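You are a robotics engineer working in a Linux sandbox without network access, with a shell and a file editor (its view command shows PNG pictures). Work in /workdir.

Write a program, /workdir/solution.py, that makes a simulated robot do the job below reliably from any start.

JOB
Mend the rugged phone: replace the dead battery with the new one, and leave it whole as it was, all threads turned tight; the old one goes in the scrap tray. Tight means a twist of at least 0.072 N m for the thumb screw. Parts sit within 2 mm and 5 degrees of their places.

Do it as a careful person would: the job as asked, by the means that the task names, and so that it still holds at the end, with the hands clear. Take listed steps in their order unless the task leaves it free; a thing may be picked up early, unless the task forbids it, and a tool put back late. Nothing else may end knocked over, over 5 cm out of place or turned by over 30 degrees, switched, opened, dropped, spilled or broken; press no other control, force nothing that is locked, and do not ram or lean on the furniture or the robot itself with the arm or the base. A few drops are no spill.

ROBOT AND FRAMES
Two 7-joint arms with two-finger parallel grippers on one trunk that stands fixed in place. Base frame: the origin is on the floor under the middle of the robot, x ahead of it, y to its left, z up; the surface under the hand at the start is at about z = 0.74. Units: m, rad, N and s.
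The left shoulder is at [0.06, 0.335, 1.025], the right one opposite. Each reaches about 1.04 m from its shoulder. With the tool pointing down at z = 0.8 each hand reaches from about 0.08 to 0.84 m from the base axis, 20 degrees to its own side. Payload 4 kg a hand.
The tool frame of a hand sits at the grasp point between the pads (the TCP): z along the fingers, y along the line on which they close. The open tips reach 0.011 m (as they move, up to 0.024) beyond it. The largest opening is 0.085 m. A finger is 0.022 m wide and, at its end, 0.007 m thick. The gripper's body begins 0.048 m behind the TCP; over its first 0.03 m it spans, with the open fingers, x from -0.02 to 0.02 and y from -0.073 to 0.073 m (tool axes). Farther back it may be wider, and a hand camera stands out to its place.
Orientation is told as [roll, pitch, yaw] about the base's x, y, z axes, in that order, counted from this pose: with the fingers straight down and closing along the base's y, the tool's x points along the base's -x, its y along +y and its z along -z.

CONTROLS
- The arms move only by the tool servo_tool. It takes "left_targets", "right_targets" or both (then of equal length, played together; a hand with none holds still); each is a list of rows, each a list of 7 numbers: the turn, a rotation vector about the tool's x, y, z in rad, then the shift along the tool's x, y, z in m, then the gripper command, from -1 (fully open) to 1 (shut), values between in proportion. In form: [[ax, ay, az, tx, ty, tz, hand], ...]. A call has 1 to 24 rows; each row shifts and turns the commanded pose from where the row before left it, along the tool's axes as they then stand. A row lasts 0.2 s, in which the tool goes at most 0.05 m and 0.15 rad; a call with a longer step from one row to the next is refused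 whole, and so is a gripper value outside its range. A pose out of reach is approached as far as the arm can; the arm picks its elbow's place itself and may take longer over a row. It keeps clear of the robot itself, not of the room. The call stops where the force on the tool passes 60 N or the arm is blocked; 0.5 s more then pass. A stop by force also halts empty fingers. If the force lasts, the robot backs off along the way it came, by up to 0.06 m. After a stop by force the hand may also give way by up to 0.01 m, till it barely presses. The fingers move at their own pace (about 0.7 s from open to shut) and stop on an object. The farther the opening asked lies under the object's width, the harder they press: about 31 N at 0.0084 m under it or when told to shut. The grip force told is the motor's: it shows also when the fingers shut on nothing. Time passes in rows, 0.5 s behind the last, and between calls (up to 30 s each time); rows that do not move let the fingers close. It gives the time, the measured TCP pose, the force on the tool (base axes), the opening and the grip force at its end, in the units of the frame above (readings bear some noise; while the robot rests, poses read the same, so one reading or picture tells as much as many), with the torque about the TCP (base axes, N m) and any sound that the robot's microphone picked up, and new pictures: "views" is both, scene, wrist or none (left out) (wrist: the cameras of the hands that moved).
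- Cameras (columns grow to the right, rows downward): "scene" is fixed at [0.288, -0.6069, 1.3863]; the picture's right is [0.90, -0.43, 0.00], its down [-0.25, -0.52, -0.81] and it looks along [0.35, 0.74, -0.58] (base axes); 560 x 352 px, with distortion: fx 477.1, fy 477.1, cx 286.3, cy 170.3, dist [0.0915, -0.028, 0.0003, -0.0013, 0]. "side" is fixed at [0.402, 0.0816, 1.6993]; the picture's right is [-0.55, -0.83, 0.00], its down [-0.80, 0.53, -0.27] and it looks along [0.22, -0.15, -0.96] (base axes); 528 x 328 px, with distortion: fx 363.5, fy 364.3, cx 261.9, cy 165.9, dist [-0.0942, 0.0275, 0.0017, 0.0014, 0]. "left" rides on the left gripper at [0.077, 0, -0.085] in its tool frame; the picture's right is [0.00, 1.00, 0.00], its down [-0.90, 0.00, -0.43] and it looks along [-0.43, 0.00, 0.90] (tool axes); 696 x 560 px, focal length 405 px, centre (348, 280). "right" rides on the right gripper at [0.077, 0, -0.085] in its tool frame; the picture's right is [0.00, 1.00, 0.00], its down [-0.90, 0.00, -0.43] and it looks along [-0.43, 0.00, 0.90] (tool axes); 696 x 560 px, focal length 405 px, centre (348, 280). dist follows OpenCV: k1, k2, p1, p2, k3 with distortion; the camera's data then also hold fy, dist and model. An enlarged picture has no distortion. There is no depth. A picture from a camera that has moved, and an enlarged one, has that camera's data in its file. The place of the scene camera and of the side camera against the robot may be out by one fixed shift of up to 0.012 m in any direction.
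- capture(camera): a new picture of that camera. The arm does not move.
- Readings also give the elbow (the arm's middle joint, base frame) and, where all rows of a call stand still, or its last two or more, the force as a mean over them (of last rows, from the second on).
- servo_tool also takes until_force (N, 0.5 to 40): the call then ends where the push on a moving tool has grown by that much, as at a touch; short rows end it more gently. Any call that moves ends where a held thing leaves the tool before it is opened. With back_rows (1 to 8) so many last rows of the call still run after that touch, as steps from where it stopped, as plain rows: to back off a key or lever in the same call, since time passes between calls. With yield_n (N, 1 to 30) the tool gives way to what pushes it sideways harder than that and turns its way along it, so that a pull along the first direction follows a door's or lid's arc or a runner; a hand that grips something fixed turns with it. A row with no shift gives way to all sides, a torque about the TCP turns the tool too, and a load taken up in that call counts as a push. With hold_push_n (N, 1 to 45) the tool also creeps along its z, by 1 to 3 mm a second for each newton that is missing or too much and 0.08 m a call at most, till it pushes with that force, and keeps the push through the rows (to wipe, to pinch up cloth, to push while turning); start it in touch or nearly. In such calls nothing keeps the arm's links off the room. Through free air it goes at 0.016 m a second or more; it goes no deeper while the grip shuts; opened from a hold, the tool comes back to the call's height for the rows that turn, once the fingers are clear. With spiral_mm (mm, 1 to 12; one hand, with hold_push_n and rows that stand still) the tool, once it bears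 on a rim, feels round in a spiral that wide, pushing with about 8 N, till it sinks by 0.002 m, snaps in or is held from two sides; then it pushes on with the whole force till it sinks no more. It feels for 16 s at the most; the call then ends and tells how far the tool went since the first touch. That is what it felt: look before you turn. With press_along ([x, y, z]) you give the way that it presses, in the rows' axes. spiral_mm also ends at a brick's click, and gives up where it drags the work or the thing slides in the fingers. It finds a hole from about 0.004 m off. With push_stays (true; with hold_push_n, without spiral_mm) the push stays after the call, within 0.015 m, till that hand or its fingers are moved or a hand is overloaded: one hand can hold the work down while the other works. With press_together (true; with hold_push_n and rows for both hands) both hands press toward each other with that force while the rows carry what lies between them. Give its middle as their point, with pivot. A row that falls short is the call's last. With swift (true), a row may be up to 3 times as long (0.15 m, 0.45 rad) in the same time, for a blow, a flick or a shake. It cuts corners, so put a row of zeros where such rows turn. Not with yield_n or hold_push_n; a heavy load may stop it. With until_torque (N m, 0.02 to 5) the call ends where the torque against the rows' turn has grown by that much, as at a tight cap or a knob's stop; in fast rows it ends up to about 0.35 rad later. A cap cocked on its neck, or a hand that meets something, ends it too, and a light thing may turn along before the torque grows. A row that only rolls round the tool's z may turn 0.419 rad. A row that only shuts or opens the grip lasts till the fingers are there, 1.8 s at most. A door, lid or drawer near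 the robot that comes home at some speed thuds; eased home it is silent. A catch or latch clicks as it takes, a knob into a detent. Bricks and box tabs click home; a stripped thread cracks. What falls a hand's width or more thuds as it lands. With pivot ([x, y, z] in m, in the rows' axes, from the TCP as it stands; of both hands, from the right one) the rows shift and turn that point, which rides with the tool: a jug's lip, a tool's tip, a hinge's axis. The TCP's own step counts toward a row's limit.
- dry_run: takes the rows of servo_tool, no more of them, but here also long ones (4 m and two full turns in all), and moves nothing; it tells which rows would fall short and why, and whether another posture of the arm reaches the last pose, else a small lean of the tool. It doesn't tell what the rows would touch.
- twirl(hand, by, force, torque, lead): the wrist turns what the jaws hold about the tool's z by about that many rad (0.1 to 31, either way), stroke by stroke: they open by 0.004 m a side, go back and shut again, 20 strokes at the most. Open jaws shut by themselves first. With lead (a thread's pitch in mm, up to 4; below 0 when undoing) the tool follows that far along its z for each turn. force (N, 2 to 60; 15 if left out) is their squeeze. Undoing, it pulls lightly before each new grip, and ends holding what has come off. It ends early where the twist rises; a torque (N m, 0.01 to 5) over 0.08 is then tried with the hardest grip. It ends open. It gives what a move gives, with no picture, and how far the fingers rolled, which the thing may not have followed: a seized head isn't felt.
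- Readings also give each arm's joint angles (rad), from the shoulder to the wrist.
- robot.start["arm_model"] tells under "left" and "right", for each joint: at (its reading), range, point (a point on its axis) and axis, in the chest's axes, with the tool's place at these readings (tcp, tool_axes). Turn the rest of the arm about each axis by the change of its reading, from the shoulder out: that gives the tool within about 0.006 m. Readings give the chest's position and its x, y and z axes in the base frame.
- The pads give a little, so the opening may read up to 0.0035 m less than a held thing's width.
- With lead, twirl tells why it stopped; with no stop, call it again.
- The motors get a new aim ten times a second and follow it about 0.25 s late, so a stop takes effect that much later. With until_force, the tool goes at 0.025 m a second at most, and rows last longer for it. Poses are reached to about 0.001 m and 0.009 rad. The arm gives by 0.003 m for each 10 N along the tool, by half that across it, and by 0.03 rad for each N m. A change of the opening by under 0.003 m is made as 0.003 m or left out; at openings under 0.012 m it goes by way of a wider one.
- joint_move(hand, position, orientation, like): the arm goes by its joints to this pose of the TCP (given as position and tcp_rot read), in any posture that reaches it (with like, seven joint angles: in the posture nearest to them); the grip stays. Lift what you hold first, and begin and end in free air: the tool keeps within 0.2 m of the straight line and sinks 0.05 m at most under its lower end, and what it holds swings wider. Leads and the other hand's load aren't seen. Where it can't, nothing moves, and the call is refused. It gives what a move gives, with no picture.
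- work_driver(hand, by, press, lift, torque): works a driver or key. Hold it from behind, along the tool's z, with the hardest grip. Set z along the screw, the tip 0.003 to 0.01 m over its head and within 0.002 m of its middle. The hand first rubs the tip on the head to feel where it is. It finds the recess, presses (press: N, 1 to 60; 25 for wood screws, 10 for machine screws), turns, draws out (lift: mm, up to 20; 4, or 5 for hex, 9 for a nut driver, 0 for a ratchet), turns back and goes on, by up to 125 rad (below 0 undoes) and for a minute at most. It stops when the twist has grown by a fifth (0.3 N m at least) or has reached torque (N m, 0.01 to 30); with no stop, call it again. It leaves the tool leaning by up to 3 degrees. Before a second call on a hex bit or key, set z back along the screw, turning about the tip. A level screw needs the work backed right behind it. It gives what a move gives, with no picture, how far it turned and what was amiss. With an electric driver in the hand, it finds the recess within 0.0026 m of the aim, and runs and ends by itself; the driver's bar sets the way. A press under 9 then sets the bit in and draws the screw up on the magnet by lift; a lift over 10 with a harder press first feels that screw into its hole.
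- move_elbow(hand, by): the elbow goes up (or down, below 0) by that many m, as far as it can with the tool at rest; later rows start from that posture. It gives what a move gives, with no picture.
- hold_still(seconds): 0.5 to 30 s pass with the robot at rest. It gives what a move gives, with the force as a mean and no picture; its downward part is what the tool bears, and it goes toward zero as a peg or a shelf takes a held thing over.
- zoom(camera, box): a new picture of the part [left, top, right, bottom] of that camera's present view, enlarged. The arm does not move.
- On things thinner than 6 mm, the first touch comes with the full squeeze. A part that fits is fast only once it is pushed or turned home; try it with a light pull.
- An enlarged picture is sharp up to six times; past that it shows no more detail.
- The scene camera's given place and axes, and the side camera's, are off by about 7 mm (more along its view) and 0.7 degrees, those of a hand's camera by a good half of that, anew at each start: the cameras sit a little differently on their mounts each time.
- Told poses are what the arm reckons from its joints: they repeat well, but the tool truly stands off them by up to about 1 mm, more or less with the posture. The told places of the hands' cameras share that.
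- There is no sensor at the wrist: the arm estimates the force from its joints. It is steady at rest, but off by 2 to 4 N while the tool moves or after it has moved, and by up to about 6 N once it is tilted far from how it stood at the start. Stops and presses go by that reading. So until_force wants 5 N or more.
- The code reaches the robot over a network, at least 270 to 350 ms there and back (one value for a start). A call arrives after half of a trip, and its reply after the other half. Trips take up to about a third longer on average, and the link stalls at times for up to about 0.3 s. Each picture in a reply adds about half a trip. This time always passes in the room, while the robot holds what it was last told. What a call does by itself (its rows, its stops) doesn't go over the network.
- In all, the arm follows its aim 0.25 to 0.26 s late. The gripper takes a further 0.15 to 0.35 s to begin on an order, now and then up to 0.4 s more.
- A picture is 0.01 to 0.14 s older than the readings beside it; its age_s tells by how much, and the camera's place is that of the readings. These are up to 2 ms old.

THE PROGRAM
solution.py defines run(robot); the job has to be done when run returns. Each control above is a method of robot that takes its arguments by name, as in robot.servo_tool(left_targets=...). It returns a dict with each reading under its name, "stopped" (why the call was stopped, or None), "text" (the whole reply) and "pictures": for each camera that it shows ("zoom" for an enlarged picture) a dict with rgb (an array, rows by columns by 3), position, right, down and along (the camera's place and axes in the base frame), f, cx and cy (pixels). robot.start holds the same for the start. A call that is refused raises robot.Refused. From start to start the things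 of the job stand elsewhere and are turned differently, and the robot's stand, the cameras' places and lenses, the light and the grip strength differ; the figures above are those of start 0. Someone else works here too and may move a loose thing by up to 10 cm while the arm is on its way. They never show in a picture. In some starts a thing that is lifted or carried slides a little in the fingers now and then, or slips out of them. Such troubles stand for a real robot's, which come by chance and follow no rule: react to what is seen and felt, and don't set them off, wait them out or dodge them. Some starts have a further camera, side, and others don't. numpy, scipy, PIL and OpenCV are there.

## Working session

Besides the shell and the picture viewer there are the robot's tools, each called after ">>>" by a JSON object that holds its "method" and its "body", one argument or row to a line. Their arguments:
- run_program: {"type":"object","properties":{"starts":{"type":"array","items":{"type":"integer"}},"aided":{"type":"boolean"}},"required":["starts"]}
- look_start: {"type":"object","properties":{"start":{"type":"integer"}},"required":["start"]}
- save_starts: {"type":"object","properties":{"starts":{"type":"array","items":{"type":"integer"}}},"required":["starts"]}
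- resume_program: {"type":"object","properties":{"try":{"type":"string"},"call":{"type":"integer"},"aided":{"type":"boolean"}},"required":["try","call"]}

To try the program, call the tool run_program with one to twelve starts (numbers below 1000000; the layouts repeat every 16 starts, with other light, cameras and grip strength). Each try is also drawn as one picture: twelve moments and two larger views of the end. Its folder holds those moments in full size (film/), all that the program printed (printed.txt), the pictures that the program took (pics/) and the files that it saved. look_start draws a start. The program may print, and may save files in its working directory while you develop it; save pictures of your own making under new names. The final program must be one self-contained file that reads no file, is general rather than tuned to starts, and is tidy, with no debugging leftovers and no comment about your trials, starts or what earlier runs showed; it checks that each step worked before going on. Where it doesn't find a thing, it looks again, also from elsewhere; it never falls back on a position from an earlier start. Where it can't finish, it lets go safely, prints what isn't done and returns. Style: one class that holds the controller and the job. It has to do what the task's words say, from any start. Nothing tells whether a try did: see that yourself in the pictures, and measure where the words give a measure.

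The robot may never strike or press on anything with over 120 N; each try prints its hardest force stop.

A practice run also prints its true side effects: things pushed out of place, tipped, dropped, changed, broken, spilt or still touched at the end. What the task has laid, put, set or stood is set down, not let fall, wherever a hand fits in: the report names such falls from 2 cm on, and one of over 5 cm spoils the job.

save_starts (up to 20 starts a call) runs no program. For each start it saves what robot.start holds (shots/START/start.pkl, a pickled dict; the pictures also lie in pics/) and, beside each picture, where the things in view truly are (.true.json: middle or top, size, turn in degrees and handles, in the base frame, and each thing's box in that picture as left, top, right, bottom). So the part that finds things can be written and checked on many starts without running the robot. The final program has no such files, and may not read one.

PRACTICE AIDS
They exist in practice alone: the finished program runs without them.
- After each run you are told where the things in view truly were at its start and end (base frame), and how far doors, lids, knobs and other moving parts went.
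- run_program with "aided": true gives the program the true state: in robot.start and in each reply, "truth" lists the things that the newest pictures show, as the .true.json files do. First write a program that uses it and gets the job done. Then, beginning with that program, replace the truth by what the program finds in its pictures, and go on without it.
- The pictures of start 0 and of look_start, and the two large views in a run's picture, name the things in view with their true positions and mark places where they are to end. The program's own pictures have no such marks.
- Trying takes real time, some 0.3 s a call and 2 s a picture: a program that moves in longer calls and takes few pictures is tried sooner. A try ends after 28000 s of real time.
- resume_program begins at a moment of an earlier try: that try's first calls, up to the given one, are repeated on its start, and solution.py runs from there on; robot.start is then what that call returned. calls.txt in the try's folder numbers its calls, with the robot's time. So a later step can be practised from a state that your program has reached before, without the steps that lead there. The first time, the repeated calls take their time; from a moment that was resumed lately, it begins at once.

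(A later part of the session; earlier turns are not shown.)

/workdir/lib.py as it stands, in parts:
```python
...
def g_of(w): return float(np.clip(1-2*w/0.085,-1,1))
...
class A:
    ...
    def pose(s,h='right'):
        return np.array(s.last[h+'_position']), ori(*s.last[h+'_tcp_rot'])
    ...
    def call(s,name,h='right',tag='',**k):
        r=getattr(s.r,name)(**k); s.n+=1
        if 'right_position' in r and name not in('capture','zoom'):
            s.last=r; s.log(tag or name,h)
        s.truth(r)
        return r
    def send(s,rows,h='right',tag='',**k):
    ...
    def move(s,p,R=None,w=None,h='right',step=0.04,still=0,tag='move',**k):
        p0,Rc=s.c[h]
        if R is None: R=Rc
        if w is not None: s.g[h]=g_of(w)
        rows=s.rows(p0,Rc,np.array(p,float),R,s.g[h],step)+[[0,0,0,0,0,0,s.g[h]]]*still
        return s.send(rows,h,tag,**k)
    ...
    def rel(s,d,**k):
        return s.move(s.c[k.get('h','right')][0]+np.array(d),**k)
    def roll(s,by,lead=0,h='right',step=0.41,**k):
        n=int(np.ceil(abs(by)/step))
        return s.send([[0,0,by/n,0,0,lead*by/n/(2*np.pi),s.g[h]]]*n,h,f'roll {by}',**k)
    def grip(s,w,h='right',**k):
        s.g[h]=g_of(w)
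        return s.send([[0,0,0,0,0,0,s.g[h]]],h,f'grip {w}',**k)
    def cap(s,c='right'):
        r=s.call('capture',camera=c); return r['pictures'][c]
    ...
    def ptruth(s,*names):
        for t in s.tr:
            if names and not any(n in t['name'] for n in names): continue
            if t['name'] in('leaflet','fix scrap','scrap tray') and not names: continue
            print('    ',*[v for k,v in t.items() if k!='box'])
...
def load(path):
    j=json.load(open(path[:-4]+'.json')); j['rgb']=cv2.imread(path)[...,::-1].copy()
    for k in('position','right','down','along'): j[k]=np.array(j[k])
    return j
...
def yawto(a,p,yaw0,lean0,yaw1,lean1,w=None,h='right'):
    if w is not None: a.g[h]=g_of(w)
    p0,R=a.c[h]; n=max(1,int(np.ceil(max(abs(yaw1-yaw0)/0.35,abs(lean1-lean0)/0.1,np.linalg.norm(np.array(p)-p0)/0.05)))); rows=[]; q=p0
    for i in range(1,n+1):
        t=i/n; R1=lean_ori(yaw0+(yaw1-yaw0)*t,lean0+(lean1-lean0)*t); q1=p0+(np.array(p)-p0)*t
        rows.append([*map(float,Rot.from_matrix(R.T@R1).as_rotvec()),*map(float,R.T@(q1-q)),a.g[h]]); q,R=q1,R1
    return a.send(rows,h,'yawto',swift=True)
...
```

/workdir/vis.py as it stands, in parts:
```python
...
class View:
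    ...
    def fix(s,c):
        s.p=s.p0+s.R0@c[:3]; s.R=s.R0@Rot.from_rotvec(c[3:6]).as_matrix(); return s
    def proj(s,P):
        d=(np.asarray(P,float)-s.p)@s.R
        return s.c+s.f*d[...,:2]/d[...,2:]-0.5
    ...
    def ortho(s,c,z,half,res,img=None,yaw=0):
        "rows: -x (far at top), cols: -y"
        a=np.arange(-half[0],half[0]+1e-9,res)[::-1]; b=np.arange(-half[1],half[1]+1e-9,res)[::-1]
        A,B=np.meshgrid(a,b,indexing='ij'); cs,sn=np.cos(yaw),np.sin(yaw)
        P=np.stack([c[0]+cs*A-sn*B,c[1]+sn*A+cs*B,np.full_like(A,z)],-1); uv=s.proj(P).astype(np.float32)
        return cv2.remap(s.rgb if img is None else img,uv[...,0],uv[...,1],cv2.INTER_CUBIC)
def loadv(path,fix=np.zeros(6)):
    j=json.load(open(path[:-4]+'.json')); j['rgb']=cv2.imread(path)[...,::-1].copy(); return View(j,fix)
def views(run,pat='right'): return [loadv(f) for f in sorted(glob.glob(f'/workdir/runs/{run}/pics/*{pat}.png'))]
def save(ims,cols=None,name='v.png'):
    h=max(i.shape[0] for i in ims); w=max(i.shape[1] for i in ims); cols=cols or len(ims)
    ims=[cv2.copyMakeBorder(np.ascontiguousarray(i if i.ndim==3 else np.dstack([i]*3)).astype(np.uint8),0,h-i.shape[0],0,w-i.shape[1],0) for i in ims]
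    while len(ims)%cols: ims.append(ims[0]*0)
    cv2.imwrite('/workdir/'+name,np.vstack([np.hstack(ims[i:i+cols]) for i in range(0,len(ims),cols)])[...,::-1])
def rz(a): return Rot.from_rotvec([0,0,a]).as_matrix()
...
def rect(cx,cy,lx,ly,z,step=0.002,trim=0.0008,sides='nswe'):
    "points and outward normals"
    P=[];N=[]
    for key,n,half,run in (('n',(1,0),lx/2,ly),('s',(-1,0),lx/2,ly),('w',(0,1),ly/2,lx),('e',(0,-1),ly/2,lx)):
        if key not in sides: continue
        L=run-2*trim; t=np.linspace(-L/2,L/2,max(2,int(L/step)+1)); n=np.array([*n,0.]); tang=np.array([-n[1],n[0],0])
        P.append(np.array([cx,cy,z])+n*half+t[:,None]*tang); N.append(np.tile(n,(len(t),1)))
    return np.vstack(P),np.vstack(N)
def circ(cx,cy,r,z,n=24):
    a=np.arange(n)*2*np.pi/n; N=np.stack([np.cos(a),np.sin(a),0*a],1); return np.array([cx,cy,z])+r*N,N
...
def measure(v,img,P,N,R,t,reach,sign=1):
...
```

>>> {"method": "run_program", "body": {
  "starts": [3,2,4,9],
  "aided": true
}}

```text
start 3: the program ran to its end; ended at 54 s after 27 calls; force stops 0; side effects: none; picture: runs/022_start3/film.png
truly, at the start (base frame, m): new battery middle [0.663, -0.331, 0.747], turned -57.0 degrees; back cover middle [0.619, -0.12, 0.769], turned -90.0 degrees; thumb screw middle [0.56, -0.12, 0.775], turned -90.0 degrees; thumb screw middle [0.678, -0.12, 0.775], turned -90.0 degrees; fix scrap top [0.618, 0.07, 0.744], turned -90.0 degrees; scrap tray middle [0.618, 0.07, 0.755], turned -90.0 degrees; rugged phone middle [0.628, -0.12, 0.762], turned -90.0 degrees; leaflet middle [0.87, 0.005, 0.873], turned -90.0 degrees
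truly, at the end (base frame, m): new battery middle [0.663, -0.331, 0.747], turned -57.0 degrees; back cover middle [0.619, -0.12, 0.769], turned -90.0 degrees; thumb screw middle [0.56, -0.12, 0.775], turned -90.0 degrees; thumb screw middle [0.678, -0.12, 0.775], turned -90.0 degrees; fix scrap top [0.618, 0.07, 0.744], turned -90.0 degrees; rugged phone middle [0.628, -0.12, 0.762], turned -90.0 degrees; scrap tray middle [0.618, 0.07, 0.755], turned -90.0 degrees; leaflet middle [0.87, 0.005, 0.873], turned -90.0 degrees
a [0.5065, -0.0327, 0.9681] [0.201, 0.0389, 1.295] [1.147, 0.862, 1.087, 1.129, -0.735, 1.531, 0.616]  []
b [0.5564, -0.0512, 0.8675] [0.22, 0.0258, 1.2669] [1.11, 0.944, 0.86, 2.159, -2.522, 1.133, 2.354]  []
c [0.5859, -0.0821, 0.8072] [0.244, -0.004, 1.204] [1.086, 1.121, 0.796, 2.005, -2.639, 1.126, 2.33]  []
e [0.5864, -0.0821, 0.8076] [0.2927, 0.0619, 1.251] [0.873, 0.998, 0.463, 1.997, -2.683, 0.988, 2.637]  []
R 0.595  []
[[0.3, 0.2, 0.4], [-0.4, 0.0, -0.2], [-0.1, -0.3, 0.6], [0.2, 0.3, 0.1], [-0.2, 0.0, 0.5]]
R 0.632  []
[[0.2, -0.1, -0.2], [-0.5, 0.9, 0.3], [0.2, -0.7, 0.1], [0.2, 0.3, 0.4], [0.1, 0.2, 0.6]]
f [0.5561, -0.0516, 0.8674] [0.263, 0.099, 1.3117] [0.871, 0.813, 0.49, 2.15, -2.602, 0.97, 2.649]  []
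g [0.3806, 0.25, 1.0503] [0.081, 0.3019, 1.4439] [1.169, 0.07, 1.004, 1.805, -0.059, 1.299, 0.686]  []

start 2: the program ran to its end; ended at 54 s after 27 calls; force stops 0; side effects: none; picture: runs/022_start2/film.png
truly, at the start (base frame, m): new battery middle [0.735, -0.181, 0.747], turned -58.0 degrees; back cover middle [0.669, 0.03, 0.769], turned -90.0 degrees; thumb screw middle [0.61, 0.03, 0.775], turned -90.0 degrees; thumb screw middle [0.728, 0.03, 0.775], turned -90.0 degrees; fix scrap top [0.668, 0.22, 0.744], turned -90.0 degrees; scrap tray middle [0.668, 0.22, 0.755], turned -90.0 degrees; rugged phone middle [0.678, 0.03, 0.762], turned -90.0 degrees
truly, at the end (base frame, m): new battery middle [0.735, -0.181, 0.747], turned -58.0 degrees; back cover middle [0.669, 0.03, 0.769], turned -90.0 degrees; thumb screw middle [0.61, 0.03, 0.775], turned -90.0 degrees; thumb screw middle [0.728, 0.03, 0.775], turned -90.0 degrees; fix scrap top [0.668, 0.22, 0.744], turned -90.0 degrees; rugged phone middle [0.678, 0.03, 0.762], turned -90.0 degrees; leaflet middle [0.909, 0.034, 0.873], turned -86.0 degrees; scrap tray middle [0.668, 0.22, 0.755], turned -90.0 degrees
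a [0.557, 0.118, 0.9678] [0.2481, 0.0939, 1.3189] [0.929, 0.785, 1.084, 1.286, -0.682, 1.456, 0.93]  []
b [0.6064, 0.0988, 0.8671] [0.3381, 0.1629, 1.2929] [0.56, 0.869, 0.677, 2.149, -2.22, 1.258, 2.585]  []
c [0.6368, 0.0685, 0.8068] [0.3701, 0.136, 1.234] [0.576, 1.042, 0.609, 2.018, -2.354, 1.25, 2.588]  []
e [0.6372, 0.069, 0.8073] [0.393, 0.2489, 1.2699] [0.253, 0.948, 0.14, 2.005, -2.358, 0.976, 2.896]  []
R 0.706  []
[[-0.3, 0.5, 0.0], [0.2, -0.7, 0.2], [-0.4, 0.2, 0.1], [0.5, 0.0, -0.2], [-0.2, 0.1, 0.2]]
R 0.708  []
[[-0.3, 0.2, 0.0], [0.3, -0.1, 0.1], [-0.1, -0.2, 0.0], [0.0, -0.1, -0.3], [0.1, 0.4, 0.5]]
f [0.6067, 0.0986, 0.8672] [0.347, 0.262, 1.325] [0.25, 0.775, 0.223, 2.136, -2.241, 0.993, 2.813]  []
g [0.3808, 0.2499, 1.0502] [0.0819, 0.3081, 1.444] [1.038, 0.061, 0.864, 1.805, -0.052, 1.293, 0.675]  []

start 4: the program ran to its end; ended at 56 s after 27 calls; force stops 0; side effects: none; picture: runs/022_start4/film.png
truly, at the start (base frame, m): new battery middle [0.747, -0.286, 0.747], turned -65.0 degrees; back cover middle [0.719, -0.07, 0.769], turned -90.0 degrees; thumb screw middle [0.66, -0.07, 0.775], turned -90.0 degrees; thumb screw middle [0.778, -0.07, 0.775], turned -90.0 degrees; fix scrap top [0.718, 0.12, 0.744], turned -90.0 degrees; rugged phone middle [0.728, -0.07, 0.762], turned -90.0 degrees; scrap tray middle [0.718, 0.12, 0.755], turned -90.0 degrees
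truly, at the end (base frame, m): new battery middle [0.747, -0.286, 0.747], turned -65.0 degrees; back cover middle [0.719, -0.07, 0.769], turned -90.0 degrees; thumb screw middle [0.66, -0.07, 0.775], turned -90.0 degrees; thumb screw middle [0.778, -0.07, 0.775], turned -90.0 degrees; fix scrap top [0.718, 0.12, 0.744], turned -90.0 degrees; rugged phone middle [0.728, -0.07, 0.762], turned -90.0 degrees; leaflet middle [0.943, -0.01, 0.873], turned -89.0 degrees; scrap tray middle [0.718, 0.12, 0.755], turned -90.0 degrees
a [0.6074, 0.0174, 0.9672] [0.3032, 0.0913, 1.272] [0.799, 0.93, 0.857, 0.817, -0.656, 1.6, 0.62]  []
b [0.6573, -0.0014, 0.8675] [0.324, 0.139, 1.2912] [0.644, 0.878, 0.508, 1.902, -2.311, 0.949, 2.47]  []
c [0.687, -0.0327, 0.8072] [0.354, 0.11, 1.2308] [0.658, 1.052, 0.483, 1.756, -2.423, 0.942, 2.477]  []
e [0.6871, -0.0322, 0.8073] [0.3751, 0.1619, 1.2471] [0.504, 1.009, 0.239, 1.751, -2.435, 0.822, 2.662]  ['left hand out of reach, approached as far as the arm can: row 1']
R 0.705  []
[[0.0, 0.6, 0.3], [-0.7, 0.1, 0.2], [0.9, -0.1, 0.5], [-0.2, 0.1, -0.1], [-0.4, 0.0, 0.2]]
R 0.707  []
[[0.0, 0.7, 0.1], [-0.3, -0.4, -0.2], [-0.4, 0.2, -0.6], [0.1, -0.3, -0.4], [0.4, -0.4, -0.5]]
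f [0.6567, -0.0014, 0.8672] [0.341, 0.1919, 1.306] [0.475, 0.834, 0.246, 1.904, -2.356, 0.817, 2.646]  []
g [0.3799, 0.25, 1.0504] [0.0821, 0.3089, 1.4449] [1.009, 0.059, 0.822, 1.801, -0.044, 1.297, 0.658]  []

start 9: the program ran to its end; ended at 55 s after 27 calls; force stops 0; side effects: none; picture: runs/022_start9/film.png
truly, at the start (base frame, m): new battery middle [0.627, -0.174, 0.747], turned -84.0 degrees; back cover middle [0.619, 0.03, 0.769], turned -90.0 degrees; thumb screw middle [0.56, 0.03, 0.775], turned -90.0 degrees; thumb screw middle [0.678, 0.03, 0.775], turned -90.0 degrees; fix scrap top [0.618, 0.22, 0.744], turned -90.0 degrees; scrap tray middle [0.618, 0.22, 0.755], turned -90.0 degrees; rugged phone middle [0.628, 0.03, 0.762], turned -90.0 degrees
truly, at the end (base frame, m): new battery middle [0.627, -0.174, 0.747], turned -84.0 degrees; back cover middle [0.619, 0.03, 0.769], turned -90.0 degrees; thumb screw middle [0.56, 0.03, 0.775], turned -90.0 degrees; thumb screw middle [0.678, 0.03, 0.775], turned -90.0 degrees; fix scrap top [0.618, 0.22, 0.744], turned -90.0 degrees; rugged phone middle [0.628, 0.03, 0.762], turned -90.0 degrees; leaflet middle [0.868, -0.071, 0.873], turned -89.0 degrees; scrap tray middle [0.618, 0.22, 0.755], turned -90.0 degrees
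a [0.5071, 0.1178, 0.968] [0.202, 0.1151, 1.3568] [1.019, 0.648, 1.009, 1.475, -0.559, 1.323, 0.866]  []
b [0.5576, 0.0986, 0.8682] [0.3289, 0.1819, 1.312] [0.524, 0.81, 0.585, 2.302, -2.258, 1.264, 2.742]  []
c [0.5871, 0.0682, 0.8069] [0.3651, 0.148, 1.2509] [0.555, 0.997, 0.522, 2.173, -2.402, 1.283, 2.747]  []
e [0.5871, 0.0684, 0.8073] [0.3879, 0.25, 1.2761] [0.257, 0.929, 0.11, 2.164, -2.44, 1.058, 3.028]  ['left hand out of reach, approached as far as the arm can: row 1']
R 0.664  []
[[0.1, 0.2, -0.1], [-0.5, 0.2, 0.5], [0.3, -0.7, 0.3], [-0.5, 0.7, 0.0], [0.5, -0.6, -0.2]]
R 0.697  []
[[-0.2, 0.0, 0.0], [-0.2, 0.2, -0.1], [0.5, 0.1, 0.1], [-0.1, -0.1, 0.7], [-0.6, -0.4, -0.3]]
f [0.557, 0.0988, 0.8676] [0.3369, 0.2508, 1.3309] [0.297, 0.75, 0.265, 2.297, -2.306, 1.094, 2.909]  []
g [0.38, 0.2496, 1.0495] [0.0831, 0.309, 1.444] [0.974, 0.063, 0.785, 1.801, -0.044, 1.297, 0.66]  []
```

```bash
cd /workdir && cat > t1.py <<'E'
from vis import *
ims=[]
for s in (0,1,2,4,7,8):
    V=views(f'016_start{s}'); ims.append(V[10].rgb[::-1,::-1])
save(ims,3)
E
python3 t1.py; cat runs/021_start0/pics/323_right.json; python3 - <<'E'
import json,glob
for s in range(16):
    f=sorted(glob.glob(f'/workdir/shots/{s}/pics/*true.json')+glob.glob(f'/workdir/shots/{s}/*true.json'))
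    d={}
    for x in f:
        j=json.load(open(x))
        for t in (j if isinstance(j,list) else j.get('things',[])): d[t['name']]=t
    b=d['new battery'];c=d['back cover']['centre']
    print(s,[round(b['centre'][i]-c[i],3) for i in (0,1)],b['centre'][2],b['yaw'],b['tilt'],b['foot_top_z'],[round(d['scrap tray']['centre'][i]-c[i],3) for i in (0,1)],d['scrap tray']['yaw'])
E
```

```text
{"position": [0.6852, -0.0882, 0.8946], "right": [1.0, 0.0052, -0.0017], "down": [0.0054, -0.9016, 0.4327], "along": [0.0007, -0.4327, -0.9016], "f": 405.3, "cx": 348.0, "cy": 280.0, "age_s": 0.049}0 [0.014, -0.146] 0.747 -86.0 0 [0.744, 0.751] [-0.153, -0.013] -90.0
1 [0.008, -0.174] 0.747 -125.0 0 [0.744, 0.751] [-0.001, 0.19] -90.0
2 [0.066, -0.211] 0.747 -58.0 0 [0.744, 0.751] [-0.001, 0.19] -90.0
3 [0.044, -0.211] 0.747 -57.0 0 [0.744, 0.751] [-0.001, 0.19] -90.0
4 [0.028, -0.216] 0.747 -65.0 0 [0.744, 0.751] [-0.001, 0.19] -90.0
5 [0.033, -0.156] 0.747 -78.0 0 [0.744, 0.751] [-0.001, 0.19] -90.0
6 [0.035, -0.169] 0.747 -86.0 0 [0.744, 0.751] [-0.001, 0.19] -90.0
7 [-0.024, -0.165] 0.753 -121.0 8 [0.744, 0.761] [-0.001, 0.19] -90.0
8 [-0.03, -0.159] 0.753 -102.0 11 [0.744, 0.762] [-0.001, 0.19] -90.0
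9 [0.008, -0.204] 0.747 -84.0 0 [0.744, 0.751] [-0.001, 0.19] -90.0
10 [0.016, -0.181] 0.747 -87.0 0 [0.744, 0.751] [-0.001, 0.19] -90.0
11 [0.048, -0.203] 0.747 -122.0 0 [0.744, 0.751] [-0.001, 0.19] -90.0
12 [0.019, -0.153] 0.747 -113.0 0 [0.744, 0.751] [-0.001, 0.19] -90.0
13 [0.008, -0.17] 0.747 -76.0 0 [0.744, 0.751] [-0.001, 0.19] -90.0
14 [0.055, -0.195] 0.747 -109.0 0 [0.744, 0.751] [-0.001, 0.19] -90.0
15 [-0.005, -0.206] 0.747 -92.0 0 [0.744, 0.751] [-0.001, 0.19] -90.0
```

View /workdir/v.png

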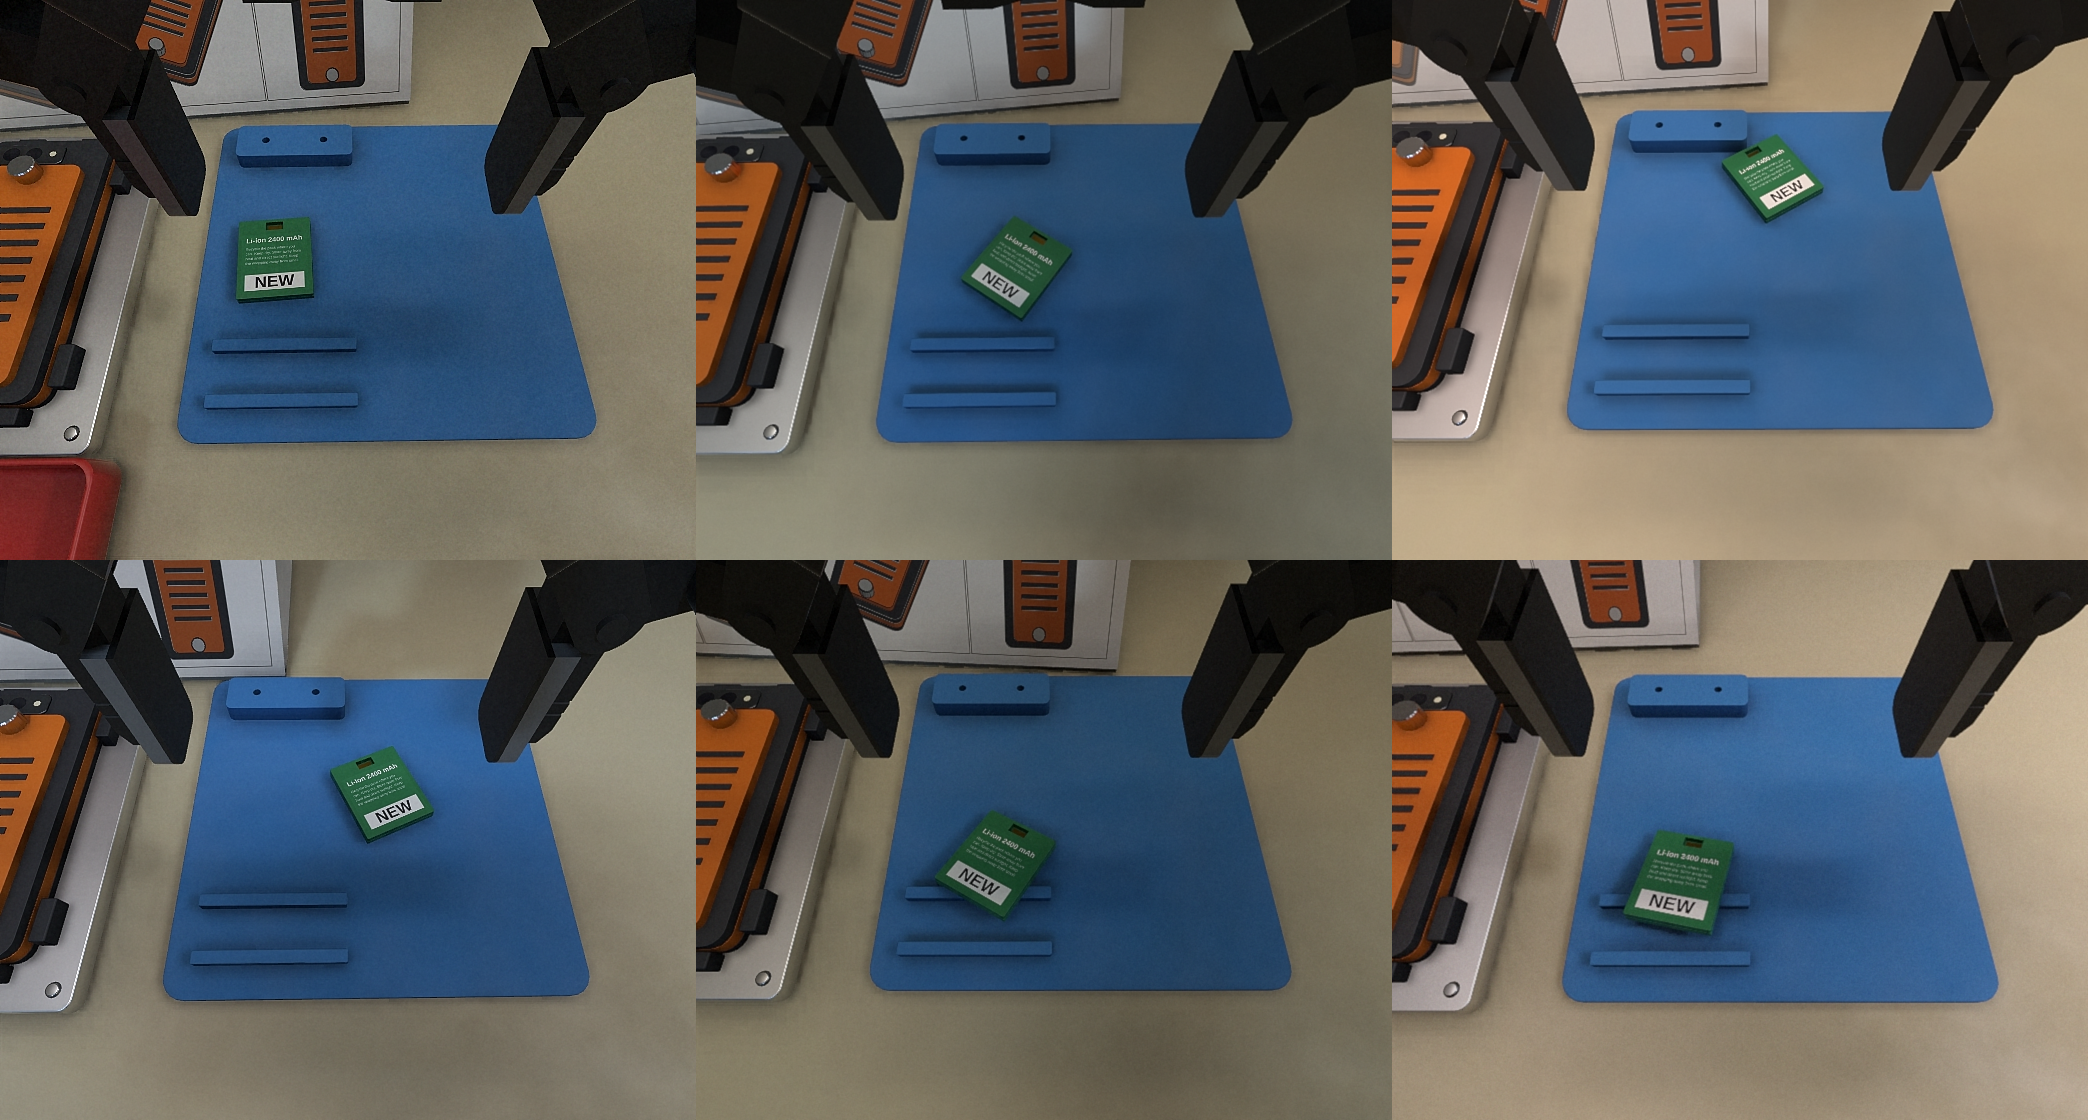

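```bash
cd /workdir && cat > solution.py <<'E'
import sys; sys.path.insert(0,'/workdir')
from lib import *
def run(robot):
    a=A(robot)
    S=np.array([0.619-0.059+0.0002,-0.0215,0.7995])
    yawto(a,S+[0,0,0.04],0,0,-1.0,0,w=0.026); a.move(S,step=0.01,still=1); a.grip(0.010)
    def tr():
        a.cap(); a.ptruth('thumb')
    tr()
    a.roll(-0.8,0.0007); tr()
    for i in range(8):
        a.send([[0,0,0.15,0,0,0,a.g['right']]]+[[0,0,0,0,0,0,a.g['right']]]*2,tag='step')
    tr()
    a.roll(1.2); tr()
    a.roll(-1.2); tr()
    a.roll(2.4,step=0.15,until_torque=0.1); tr()
    a.grip(0.026); a.roll(-1.5)
    r=a.call('twirl',hand='right',by=1.0,force=15,torque=0.1,lead=0.7); print(r['text'][-900:]); a.c['right']=a.pose(); a.g['right']=g_of(r['right_width']); tr()
E
```

```text
(no output)
```

>>> {"method": "run_program", "body": {
  "starts": [1],
  "aided": true
}}

```text
start 1: the program ran to its end; ended at 46 s after 25 calls; force stops 0; side effects: none; picture: runs/023_start1/film.png
truly, at the start (base frame, m): new battery middle [0.627, -0.194, 0.747], turned -125.0 degrees; back cover middle [0.619, -0.02, 0.769], turned -90.0 degrees; thumb screw middle [0.56, -0.02, 0.775], turned -90.0 degrees; thumb screw middle [0.678, -0.02, 0.775], turned -90.0 degrees; fix scrap top [0.618, 0.17, 0.744], turned -90.0 degrees; scrap tray middle [0.618, 0.17, 0.755], turned -90.0 degrees; rugged phone middle [0.628, -0.02, 0.762], turned -90.0 degrees; leaflet middle [0.846, -0.051, 0.873], turned -84.0 degrees
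truly, at the end (base frame, m): new battery middle [0.627, -0.194, 0.747], turned -125.0 degrees; back cover middle [0.619, -0.021, 0.769], turned -90.0 degrees; thumb screw middle [0.56, -0.021, 0.775], turned -111.0 degrees; thumb screw middle [0.678, -0.02, 0.775], turned -90.0 degrees; fix scrap top [0.618, 0.17, 0.744], turned -90.0 degrees; rugged phone middle [0.628, -0.021, 0.762], turned -90.0 degrees; scrap tray middle [0.618, 0.17, 0.755], turned -90.0 degrees; leaflet middle [0.846, -0.051, 0.873], turned -84.0 degrees
p=[0.5594, -0.0208, 0.8001] r=[-0.004, 0.0, -2.604] F=[-1.5, 2.1, 0.1] T=[-0.21, 0.21, 0.0] w=0.0152 gf=17.9  
     thumb screw [0.56, -0.021, 0.775] [0.016, 0.016, 0.018] -109.0 0 [0.766, 0.784]
     thumb screw [0.678, -0.021, 0.775] [0.016, 0.016, 0.018] -90.0 0 [0.766, 0.784]
[18] roll -1.2 t=26.4 p=[0.5607, -0.0219, 0.8] r=[0.0, -0.001, -1.394] F=[-0.4, -0.3, 1.2] T=[0.08, -0.06, 0.12] w=0.0152 gf=18.6  
     thumb screw [0.56, -0.021, 0.775] [0.016, 0.016, 0.018] -69.0 0 [0.766, 0.784]
     thumb screw [0.678, -0.021, 0.775] [0.016, 0.016, 0.018] -90.0 0 [0.766, 0.784]
[20] roll 2.4 t=29.2 p=[0.5599, -0.0215, 0.7999] r=[0.002, 0.0, -2.108] F=[-2.3, -0.2, 1.0] T=[0.01, -0.39, -0.04] w=0.0152 gf=18.3 stopped in row 7 (right hand): the torque grew by the amount asked; the com 
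     thumb screw [0.56, -0.021, 0.775] [0.016, 0.016, 0.018] -105.0 0 [0.766, 0.784]
     thumb screw [0.678, -0.021, 0.775] [0.016, 0.016, 0.018] -90.0 0 [0.766, 0.784]
[22] grip 0.026 t=31.2 p=[0.5599, -0.0216, 0.7998] r=[0.002, 0.0, -2.106] F=[-2.5, -0.6, 1.1] T=[0.04, -0.35, 0.0] w=0.0264 gf=0.0  
[23] roll -1.5 t=33.5 p=[0.5604, -0.0218, 0.7998] r=[0.0, 0.0, -0.605] F=[0.4, -0.2, 1.1] T=[-0.05, 0.15, 0.02] w=0.0264 gf=0.0  
[24] twirl t=45.2 p=[0.5603, -0.0206, 0.7998] r=[0.002, 0.0, -0.623] F=[-0.7, -0.2, 1.1] T=[-0.1, -0.23, -0.07] w=0.024 gf=0.0 the twist at the wrist rose to the torque asked for ['fingers rolled: 0.017', 'strokes: 2']
clock: 45.2
left_position: [0.5025, 0.2064, 1.0333]
left_tcp_rot: [-0.002, 0.0, 0.002]
left_wrist_force: [-0.2, 0.2, 0.1]
left_mean force: [-0.22, 0.13, 0.0]
left_ft_torque: [-0.1, -0.08, -0.07]
left_width: 0.0851
left_gripper_force: 0.0
left_joint angles: [-0.122, 0.442, -0.607, 1.417, 0.251, 1.361, 2.648]
left_elbow: [0.2349, 0.3579, 1.4069]
right_position: [0.5603, -0.0206, 0.7998]
right_tcp_rot: [0.002, 0.0, -0.623]
right_wrist_force: [-0.7, -0.2, 1.1]
right_mean force: [-0.72, -0.18, 1.06]
right_ft_torque: [-0.1, -0.23, -0.07]
right_width: 0.024
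right_gripper_force: 0.0
right_joint angles: [0.138, 1.105, -0.939, 1.253, 0.883, 1.199, 1.417]
right_elbow: [0.431, -0.2861, 1.2179]
chest position: [-0.0, 0.0001, 1.0248]
chest axes: [[1.0, 0.0, 0.0], [0.0, 1.0, 0.0], [0.0, 0.0, 1.0]]
fingers rolled: 0.017
strokes: 2
stopped: the twist at the wrist rose to the torque asked for
     thumb screw [0.56, -0.021, 0.775] [0.016, 0.016, 0.018] -111.0 0 [0.766, 0.784]
     thumb screw [0.678, -0.02, 0.775] [0.016, 0.016, 0.018] -90.0 0 [0.766, 0.784]
```

```bash
cd /workdir && cut -c1-330 runs/023_start1/printed.txt
```

```text
[1] yawto t=2.7 p=[0.5606, -0.022, 0.8413] r=[0.002, -0.004, -1.0] F=[-0.5, 0.1, 0.2] T=[0.11, 0.08, -0.05] w=0.0264 gf=0.0  
[2] move t=5.6 p=[0.56, -0.0217, 0.7997] r=[0.0, -0.004, -1.0] F=[-0.2, -1.3, -1.4] T=[0.14, -0.18, -0.01] w=0.0264 gf=0.1  
[3] grip 0.01 t=7.1 p=[0.5607, -0.0213, 0.8004] r=[0.001, 0.002, -0.998] F=[0.6, 1.5, -1.6] T=[-0.08, -0.24, 0.05] w=0.0157 gf=18.9  
     thumb screw [0.56, -0.02, 0.775] [0.016, 0.016, 0.018] -90.0 0 [0.766, 0.784]
     thumb screw [0.678, -0.02, 0.775] [0.016, 0.016, 0.018] -90.0 0 [0.766, 0.784]
[5] roll -0.8 t=9.1 p=[0.561, -0.021, 0.8006] r=[0.004, 0.0, -0.194] F=[1.0, 1.7, -0.5] T=[-0.27, -0.06, 0.09] w=0.0157 gf=18.8  
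     thumb screw [0.56, -0.021, 0.775] [0.016, 0.016, 0.018] -44.0 0 [0.766, 0.784]
     thumb screw [0.678, -0.02, 0.775] [0.016, 0.016, 0.018] -90.0 0 [0.766, 0.784]
[7] step t=11.2 p=[0.5609, -0.0212, 0.8005] r=[0.005, 0.0, -0.346] F=[2.0, 3.5, 0.2] T=[-0.24, -0.01, 0.09] w=0.0157 gf=18.7  
[8] step t=12.7 p=[0.5608, -0.0212, 0.8004] r=[0.002, 0.002, -0.503] F=[-0.1, -0.3, 0.6] T=[-0.22, -0.06, -0.05] w=0.0157 gf=18.2  
[9] step t=14.2 p=[0.5607, -0.0214, 0.8004] r=[0.002, 0.002, -0.649] F=[-0.8, -0.6, -1.3] T=[-0.09, -0.19, -0.02] w=0.0157 gf=18.8  
[10] step t=15.7 p=[0.5606, -0.0215, 0.8004] r=[0.002, 0.003, -0.796] F=[0.8, -0.7, 1.6] T=[-0.03, 0.08, 0.02] w=0.0157 gf=18.6  
[11] step t=17.2 p=[0.5605, -0.0216, 0.8004] r=[0.002, 0.004, -0.945] F=[-1.7, -1.2, 0.4] T=[0.01, -0.26, 0.05] w=0.0157 gf=18.5  
[12] step t=18.8 p=[0.5604, -0.0217, 0.8003] r=[0.002, 0.003, -1.094] F=[-0.4, 0.6, -0.1] T=[-0.12, 0.02, -0.06] w=0.0157 gf=19.2  
[13] step t=20.3 p=[0.5602, -0.0218, 0.8003] r=[0.0, 0.005, -1.251] F=[-0.7, 0.6, 0.0] T=[-0.23, 0.21, 0.06] w=0.0157 gf=19.3  
[14] step t=21.9 p=[0.5601, -0.0218, 0.8001] r=[0.0, 0.005, -1.398] F=[0.4, -0.5, -0.1] T=[-0.1, 0.34, 0.01] w=0.0152 gf=18.5  
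     thumb screw [0.56, -0.021, 0.775] [0.016, 0.016, 0.018] -100.0 0 [0.766, 0.784]
     thumb screw [0.678, -0.02, 0.775] [0.016, 0.016, 0.018] -90.0 0 [0.766, 0.784]
[16] roll 1.2 t=24.1 p=[0.5594, -0.0208, 0.8001] r=[-0.004, 0.0, -2.604] F=[-1.5, 2.1, 0.1] T=[-0.21, 0.21, 0.0] w=0.0152 gf=17.9  
     thumb screw [0.56, -0.021, 0.775] [0.016, 0.016, 0.018] -109.0 0 [0.766, 0.784]
     thumb screw [0.678, -0.021, 0.775] [0.016, 0.016, 0.018] -90.0 0 [0.766, 0.784]
[18] roll -1.2 t=26.4 p=[0.5607, -0.0219, 0.8] r=[0.0, -0.001, -1.394] F=[-0.4, -0.3, 1.2] T=[0.08, -0.06, 0.12] w=0.0152 gf=18.6  
     thumb screw [0.56, -0.021, 0.775] [0.016, 0.016, 0.018] -69.0 0 [0.766, 0.784]
     thumb screw [0.678, -0.021, 0.775] [0.016, 0.016, 0.018] -90.0 0 [0.766, 0.784]
[20] roll 2.4 t=29.2 p=[0.5599, -0.0215, 0.7999] r=[0.002, 0.0, -2.108] F=[-2.3, -0.2, 1.0] T=[0.01, -0.39, -0.04] w=0.0152 gf=18.3 stopped in row 7 (right hand): the torque grew by the amount asked; the com 
     thumb screw [0.56, -0.021, 0.775] [0.016, 0.016, 0.018] -105.0 0 [0.766, 0.784]
     thumb screw [0.678, -0.021, 0.775] [0.016, 0.016, 0.018] -90.0 0 [0.766, 0.784]
[22] grip 0.026 t=31.2 p=[0.5599, -0.0216, 0.7998] r=[0.002, 0.0, -2.106] F=[-2.5, -0.6, 1.1] T=[0.04, -0.35, 0.0] w=0.0264 gf=0.0  
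[23] roll -1.5 t=33.5 p=[0.5604, -0.0218, 0.7998] r=[0.0, 0.0, -0.605] F=[0.4, -0.2, 1.1] T=[-0.05, 0.15, 0.02] w=0.0264 gf=0.0  
[24] twirl t=45.2 p=[0.5603, -0.0206, 0.7998] r=[0.002, 0.0, -0.623] F=[-0.7, -0.2, 1.1] T=[-0.1, -0.23, -0.07] w=0.024 gf=0.0 the twist at the wrist rose to the torque asked for ['fingers rolled: 0.017', 'strokes: 2']
clock: 45.2
left_position: [0.5025, 0.2064, 1.0333]
left_tcp_rot: [-0.002, 0.0, 0.002]
left_wrist_force: [-0.2, 0.2, 0.1]
left_mean force: [-0.22, 0.13, 0.0]
left_ft_torque: [-0.1, -0.08, -0.07]
left_width: 0.0851
left_gripper_force: 0.0
left_joint angles: [-0.122, 0.442, -0.607, 1.417, 0.251, 1.361, 2.648]
left_elbow: [0.2349, 0.3579, 1.4069]
right_position: [0.5603, -0.0206, 0.7998]
right_tcp_rot: [0.002, 0.0, -0.623]
right_wrist_force: [-0.7, -0.2, 1.1]
right_mean force: [-0.72, -0.18, 1.06]
right_ft_torque: [-0.1, -0.23, -0.07]
right_width: 0.024
right_gripper_force: 0.0
right_joint angles: [0.138, 1.105, -0.939, 1.253, 0.883, 1.199, 1.417]
right_elbow: [0.431, -0.2861, 1.2179]
chest position: [-0.0, 0.0001, 1.0248]
chest axes: [[1.0, 0.0, 0.0], [0.0, 1.0, 0.0], [0.0, 0.0, 1.0]]
fingers rolled: 0.017
strokes: 2
stopped: the twist at the wrist rose to the torque asked for
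     thumb screw [0.56, -0.021, 0.775] [0.016, 0.016, 0.018] -111.0 0 [0.766, 0.784]
     thumb screw [0.678, -0.02, 0.775] [0.016, 0.016, 0.018] -90.0 0 [0.766, 0.784]
```

```bash
cd /workdir && cat > solution.py <<'E'
import sys; sys.path.insert(0,'/workdir')
from lib import *
def run(robot):
    a=A(robot); a.log=lambda *x,**k:None
    def tr(t):
        r=a.last; a.cap(); print(t,[q['yaw'] for q in sorted(a.tr,key=lambda q:q.get('centre',[0])[0]) if 'thumb' in q['name']],r['right_width'],r['right_gripper_force'],r['right_tcp_rot'][2],r['right_ft_torque'][2],(r['stopped'] or '')[:60],[l for l in r['text'].split('\n') if 'heard' in l or 'rolled' in l])
    S=np.array([0.619-0.059+0.0002,-0.0215,0.7995])
    yawto(a,S+[0,0,0.04],0,0,-1.0,0,w=0.026); a.move(S,step=0.01,still=1); a.grip(0.010)
    a.roll(-1.2,0.0007); tr('undo'); a.grip(0.026)
    for tq in (0.03,0.05,0.072,0.09,0.12,0.16,0.22,0.3,0.45):
        r=a.call('twirl',hand='right',by=1.5,force=20,torque=tq,lead=0.7); a.c['right']=a.pose(); a.g['right']=g_of(r['right_width']); tr(tq)
    a.rel([0,0,0.04],w=0.026); S[0]+=0.118
    y=a.last['right_tcp_rot'][2]
    yawto(a,S+[0,0,0.04],y,0,0.0,0,w=0.026); a.move(S,step=0.01,still=1)
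    for w in (0.013,0.010,0.007,0.0):
        a.grip(w)
        for i in range(2):
            a.roll(0.65); tr(w)
E
```

```text
(no output)
```

>>> {"method": "run_program", "body": {
  "starts": [1],
  "aided": true
}}

```text
start 1: the program ran to its end; ended at 141 s after 47 calls; force stops 0; side effects: none; picture: runs/024_start1/film.png
truly, at the start (base frame, m): new battery middle [0.627, -0.194, 0.747], turned -125.0 degrees; back cover middle [0.619, -0.02, 0.769], turned -90.0 degrees; thumb screw middle [0.56, -0.02, 0.775], turned -90.0 degrees; thumb screw middle [0.678, -0.02, 0.775], turned -90.0 degrees; fix scrap top [0.618, 0.17, 0.744], turned -90.0 degrees; scrap tray middle [0.618, 0.17, 0.755], turned -90.0 degrees; rugged phone middle [0.628, -0.02, 0.762], turned -90.0 degrees; leaflet middle [0.846, -0.051, 0.873], turned -84.0 degrees
truly, at the end (base frame, m): new battery middle [0.627, -0.194, 0.747], turned -125.0 degrees; back cover middle [0.619, -0.02, 0.769], turned -91.0 degrees; thumb screw middle [0.56, -0.019, 0.775], turned -123.0 degrees; thumb screw middle [0.678, -0.02, 0.775], turned -91.0 degrees; fix scrap top [0.618, 0.17, 0.744], turned -90.0 degrees; rugged phone middle [0.628, -0.02, 0.762], turned -91.0 degrees; leaflet middle [0.846, -0.051, 0.873], turned -84.0 degrees; scrap tray middle [0.618, 0.17, 0.755], turned -90.0 degrees
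undo [-22.0, -90.0] 0.0157 18.8 0.202 0.13  []
0.03 [-76.0, -90.0] 0.024 0.0 -0.035 0.0 the twist at the wrist rose to the torque asked for ['fingers rolled: 0.733']
0.05 [-89.0, -90.0] 0.024 0.0 -0.232 -0.03 the twist at the wrist rose to the torque asked for ['fingers rolled: 0.035']
0.072 [-96.0, -90.0] 0.024 0.1 -0.326 0.07 the twist at the wrist rose to the torque asked for ['fingers rolled: 0.017']
0.09 [-98.0, -90.0] 0.024 0.0 -0.368 0.01 the twist at the wrist rose to the torque asked for ['fingers rolled: 0.017']
0.12 [-105.0, -90.0] 0.024 0.1 -0.523 0.0 the twist at the wrist rose to the torque asked for ['fingers rolled: 0.035']
0.16 [-108.0, -90.0] 0.024 0.2 -0.585 -0.02 the twist at the wrist rose to the torque asked for ['fingers rolled: 0.035']
0.22 [-120.0, -90.0] 0.0232 0.0 -2.077 0.02  ['fingers rolled: 1.501']
0.3 [-121.0, -91.0] 0.024 0.0 2.707 0.06  ['fingers rolled: 1.501']
0.45 [-123.0, -91.0] 0.0227 0.1 1.208 0.09  ['fingers rolled: 1.501']
0.013 [-123.0, -91.0] 0.0128 0.2 0.143 0.12  []
0.013 [-123.0, -91.0] 0.0128 0.1 0.143 -0.01  []
0.01 [-123.0, -91.0] 0.0099 0.1 0.134 0.04  []
0.01 [-123.0, -91.0] 0.0099 0.1 0.134 -0.02  []
0.007 [-123.0, -91.0] 0.0061 0.0 0.134 0.06  []
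0.007 [-123.0, -91.0] 0.0061 0.1 0.126 0.05  []
0.0 [-123.0, -91.0] 0.0 24.7 0.126 0.06  []
0.0 [-123.0, -91.0] 0.0 24.3 0.126 0.06  []
```

```bash
cd /workdir && cat > geo.py <<'E'
from vis import *
fx=np.load('fix0.npy')
L=lambda r,ns:[loadv(f'runs/{r}/pics/{n}_right.png',fx) for n in ns]
def fitshape(V,make,q0,tone,sign,name,reach=(4,3,2,2)):
    q=np.array(q0,float)
    for rc in reach:
        obs=[]
        P,N=make(q)
        for v in V:
            img=v.rgb.astype(np.float32)@np.array(tone,np.float32)
            e,n,b=measure(v,img,P,N,np.eye(3),np.zeros(3),rc,sign); obs.append((e,n,b>0.3*np.median(b)))
        def res(q):
            P,N=make(q); return np.concatenate([((v.proj(P[ok])-e[ok])*n[ok]).sum(1) for v,(e,n,ok) in zip(V,obs)]+[(q-q0)/np.array([.003]*(len(q)))*0.1])
        q=least_squares(res,q,loss='soft_l1',f_scale=0.3,x_scale=1e-3).x
    print(name,(q*1e3).round(2),'rms',res(q).std().round(2)); return q
def R(l,w):
    P0,N0=rect(0,0,l,w,0,step=0.001,trim=0.0012)
    def make(q):
        P=P0*[q[3]/l,q[4]/w,1]; Z=rz(q[5]*17.45); return P@Z.T+q[:3],N0@Z.T
    return make
def C(q): return circ(q[0],q[1],q[3],q[2])
V=L('015_start0',(194,198,201,205))
h1=fitshape(V,C,[0.730,-0.0194,0.769,0.0023],(0,0,1),-1,'far hole')
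h0=fitshape(V,C,[0.6116,-0.0198,0.769,0.0023],(0,0,1),-1,'near hole')
print('centre',(h0+h1)/2*1e3,(h1-h0)*1e3)
fitshape(V,R(.106,.0464),[0.671,-0.0196,0.769,.106,.0464,0],(0,0,1),-1,'bay',(2,2,2))
fitshape(V,R(.012,.054),[0.6588,-0.0196,0.7695,.012,.054,0],(.5,.5,0),1,'bracket')
fitshape(V,R(.036,.015),[0.6988,-0.0196,0.7695,.036,.015,0],(1,0,0),1,'connector',(2,2,2))
fitshape(V,R(.0105,.034),[0.6465,-0.020,0.764,.0105,.034,0],(1,-1,0),1,'dead label')
V=L('021_start0',(313,317,320,287))
h1=fitshape(V,C,[0.731,-0.0194,0.769,0.0023],(0,0,1),-1,'far hole')
h0=fitshape(V,C,[0.6126,-0.0198,0.769,0.0023],(0,0,1),-1,'near hole')
print('centre',(h0+h1)/2*1e3,(h1-h0)*1e3)
fitshape(V,R(.106,.0464),[0.6715,-0.0203,0.769,.106,.0464,0],(0,0,1),-1,'bay',(2,2,2))
fitshape(V,R(.011,.016),[0.713,-0.0203,0.764,.011,.016,0],(1,0,0),1,'socket')
fitshape(V,R(.0055,.0105),[0.713,-0.0203,0.764,.0055,.0105,0],(1,0,0),-1,'socket hole')
fitshape(V,R(.054,.043),[0.6635,-0.0203,0.757,.054,.043,0],(0,0,1),1,'floor')
V=views('016_start0'); V=[v.fix(fx) for v in V[10:13]]+L('021_start0',(323,))
save([v.ortho((0.684,-0.166),0.751,(0.04,0.035),0.00017) for v in V])
V=[v.fix(fx) for v in views('016_start0')[4:8]]
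fitshape(V,R(.134,.058),[0.6703,-0.0197,0.774,.134,.058,0],(1,0,-1),1,'cover')
fitshape(V,R(.004,.04),[0.6703,-0.0197,0.775,.004,.04,0],(1,0,0),-1,'stripe')
E
python3 geo.py
```

```text
far hole [729.91 -19.66 769.07   2.49] rms 0.36
near hole [611.64 -20.12 768.98   2.47] rms 0.51
centre [670.7774 -19.889  769.0243   2.4801] [118.2667   0.4649   0.0854   0.0171]
bay [670.78 -19.9  768.84 106.73  46.82   0.22] rms 0.5
bracket [658.79 -19.91 768.3   11.71  53.85   0.17] rms 0.47
connector [698.89 -19.85 768.47  35.91  14.81   0.02] rms 0.69
dead label [645.34 -20.27 763.29  10.42  35.41   0.17] rms 0.42
far hole [730.23 -20.35 769.03   2.52] rms 0.42
near hole [611.77 -20.41 769.04   2.46] rms 0.3
centre [671.0028 -20.3774 769.0323   2.4889] [118.4597   0.0599  -0.0101   0.0586]
bay [670.99 -20.4  768.83 106.85  46.83   0.03] rms 0.42
socket [713.15 -20.28 763.14  11.09  16.07   0.01] rms 0.23
socket hole [713.15 -20.28 763.21   5.6   10.71   0.16] rms 0.21
floor [663.06 -20.19 756.15  56.44  44.47  -0.1 ] rms 0.73
cover [670.3  -19.76 774.19 134.17  58.11  -0.09] rms 0.44
stripe [670.26 -19.75 775.04   4.17  40.14  -0.1 ] rms 0.19
```

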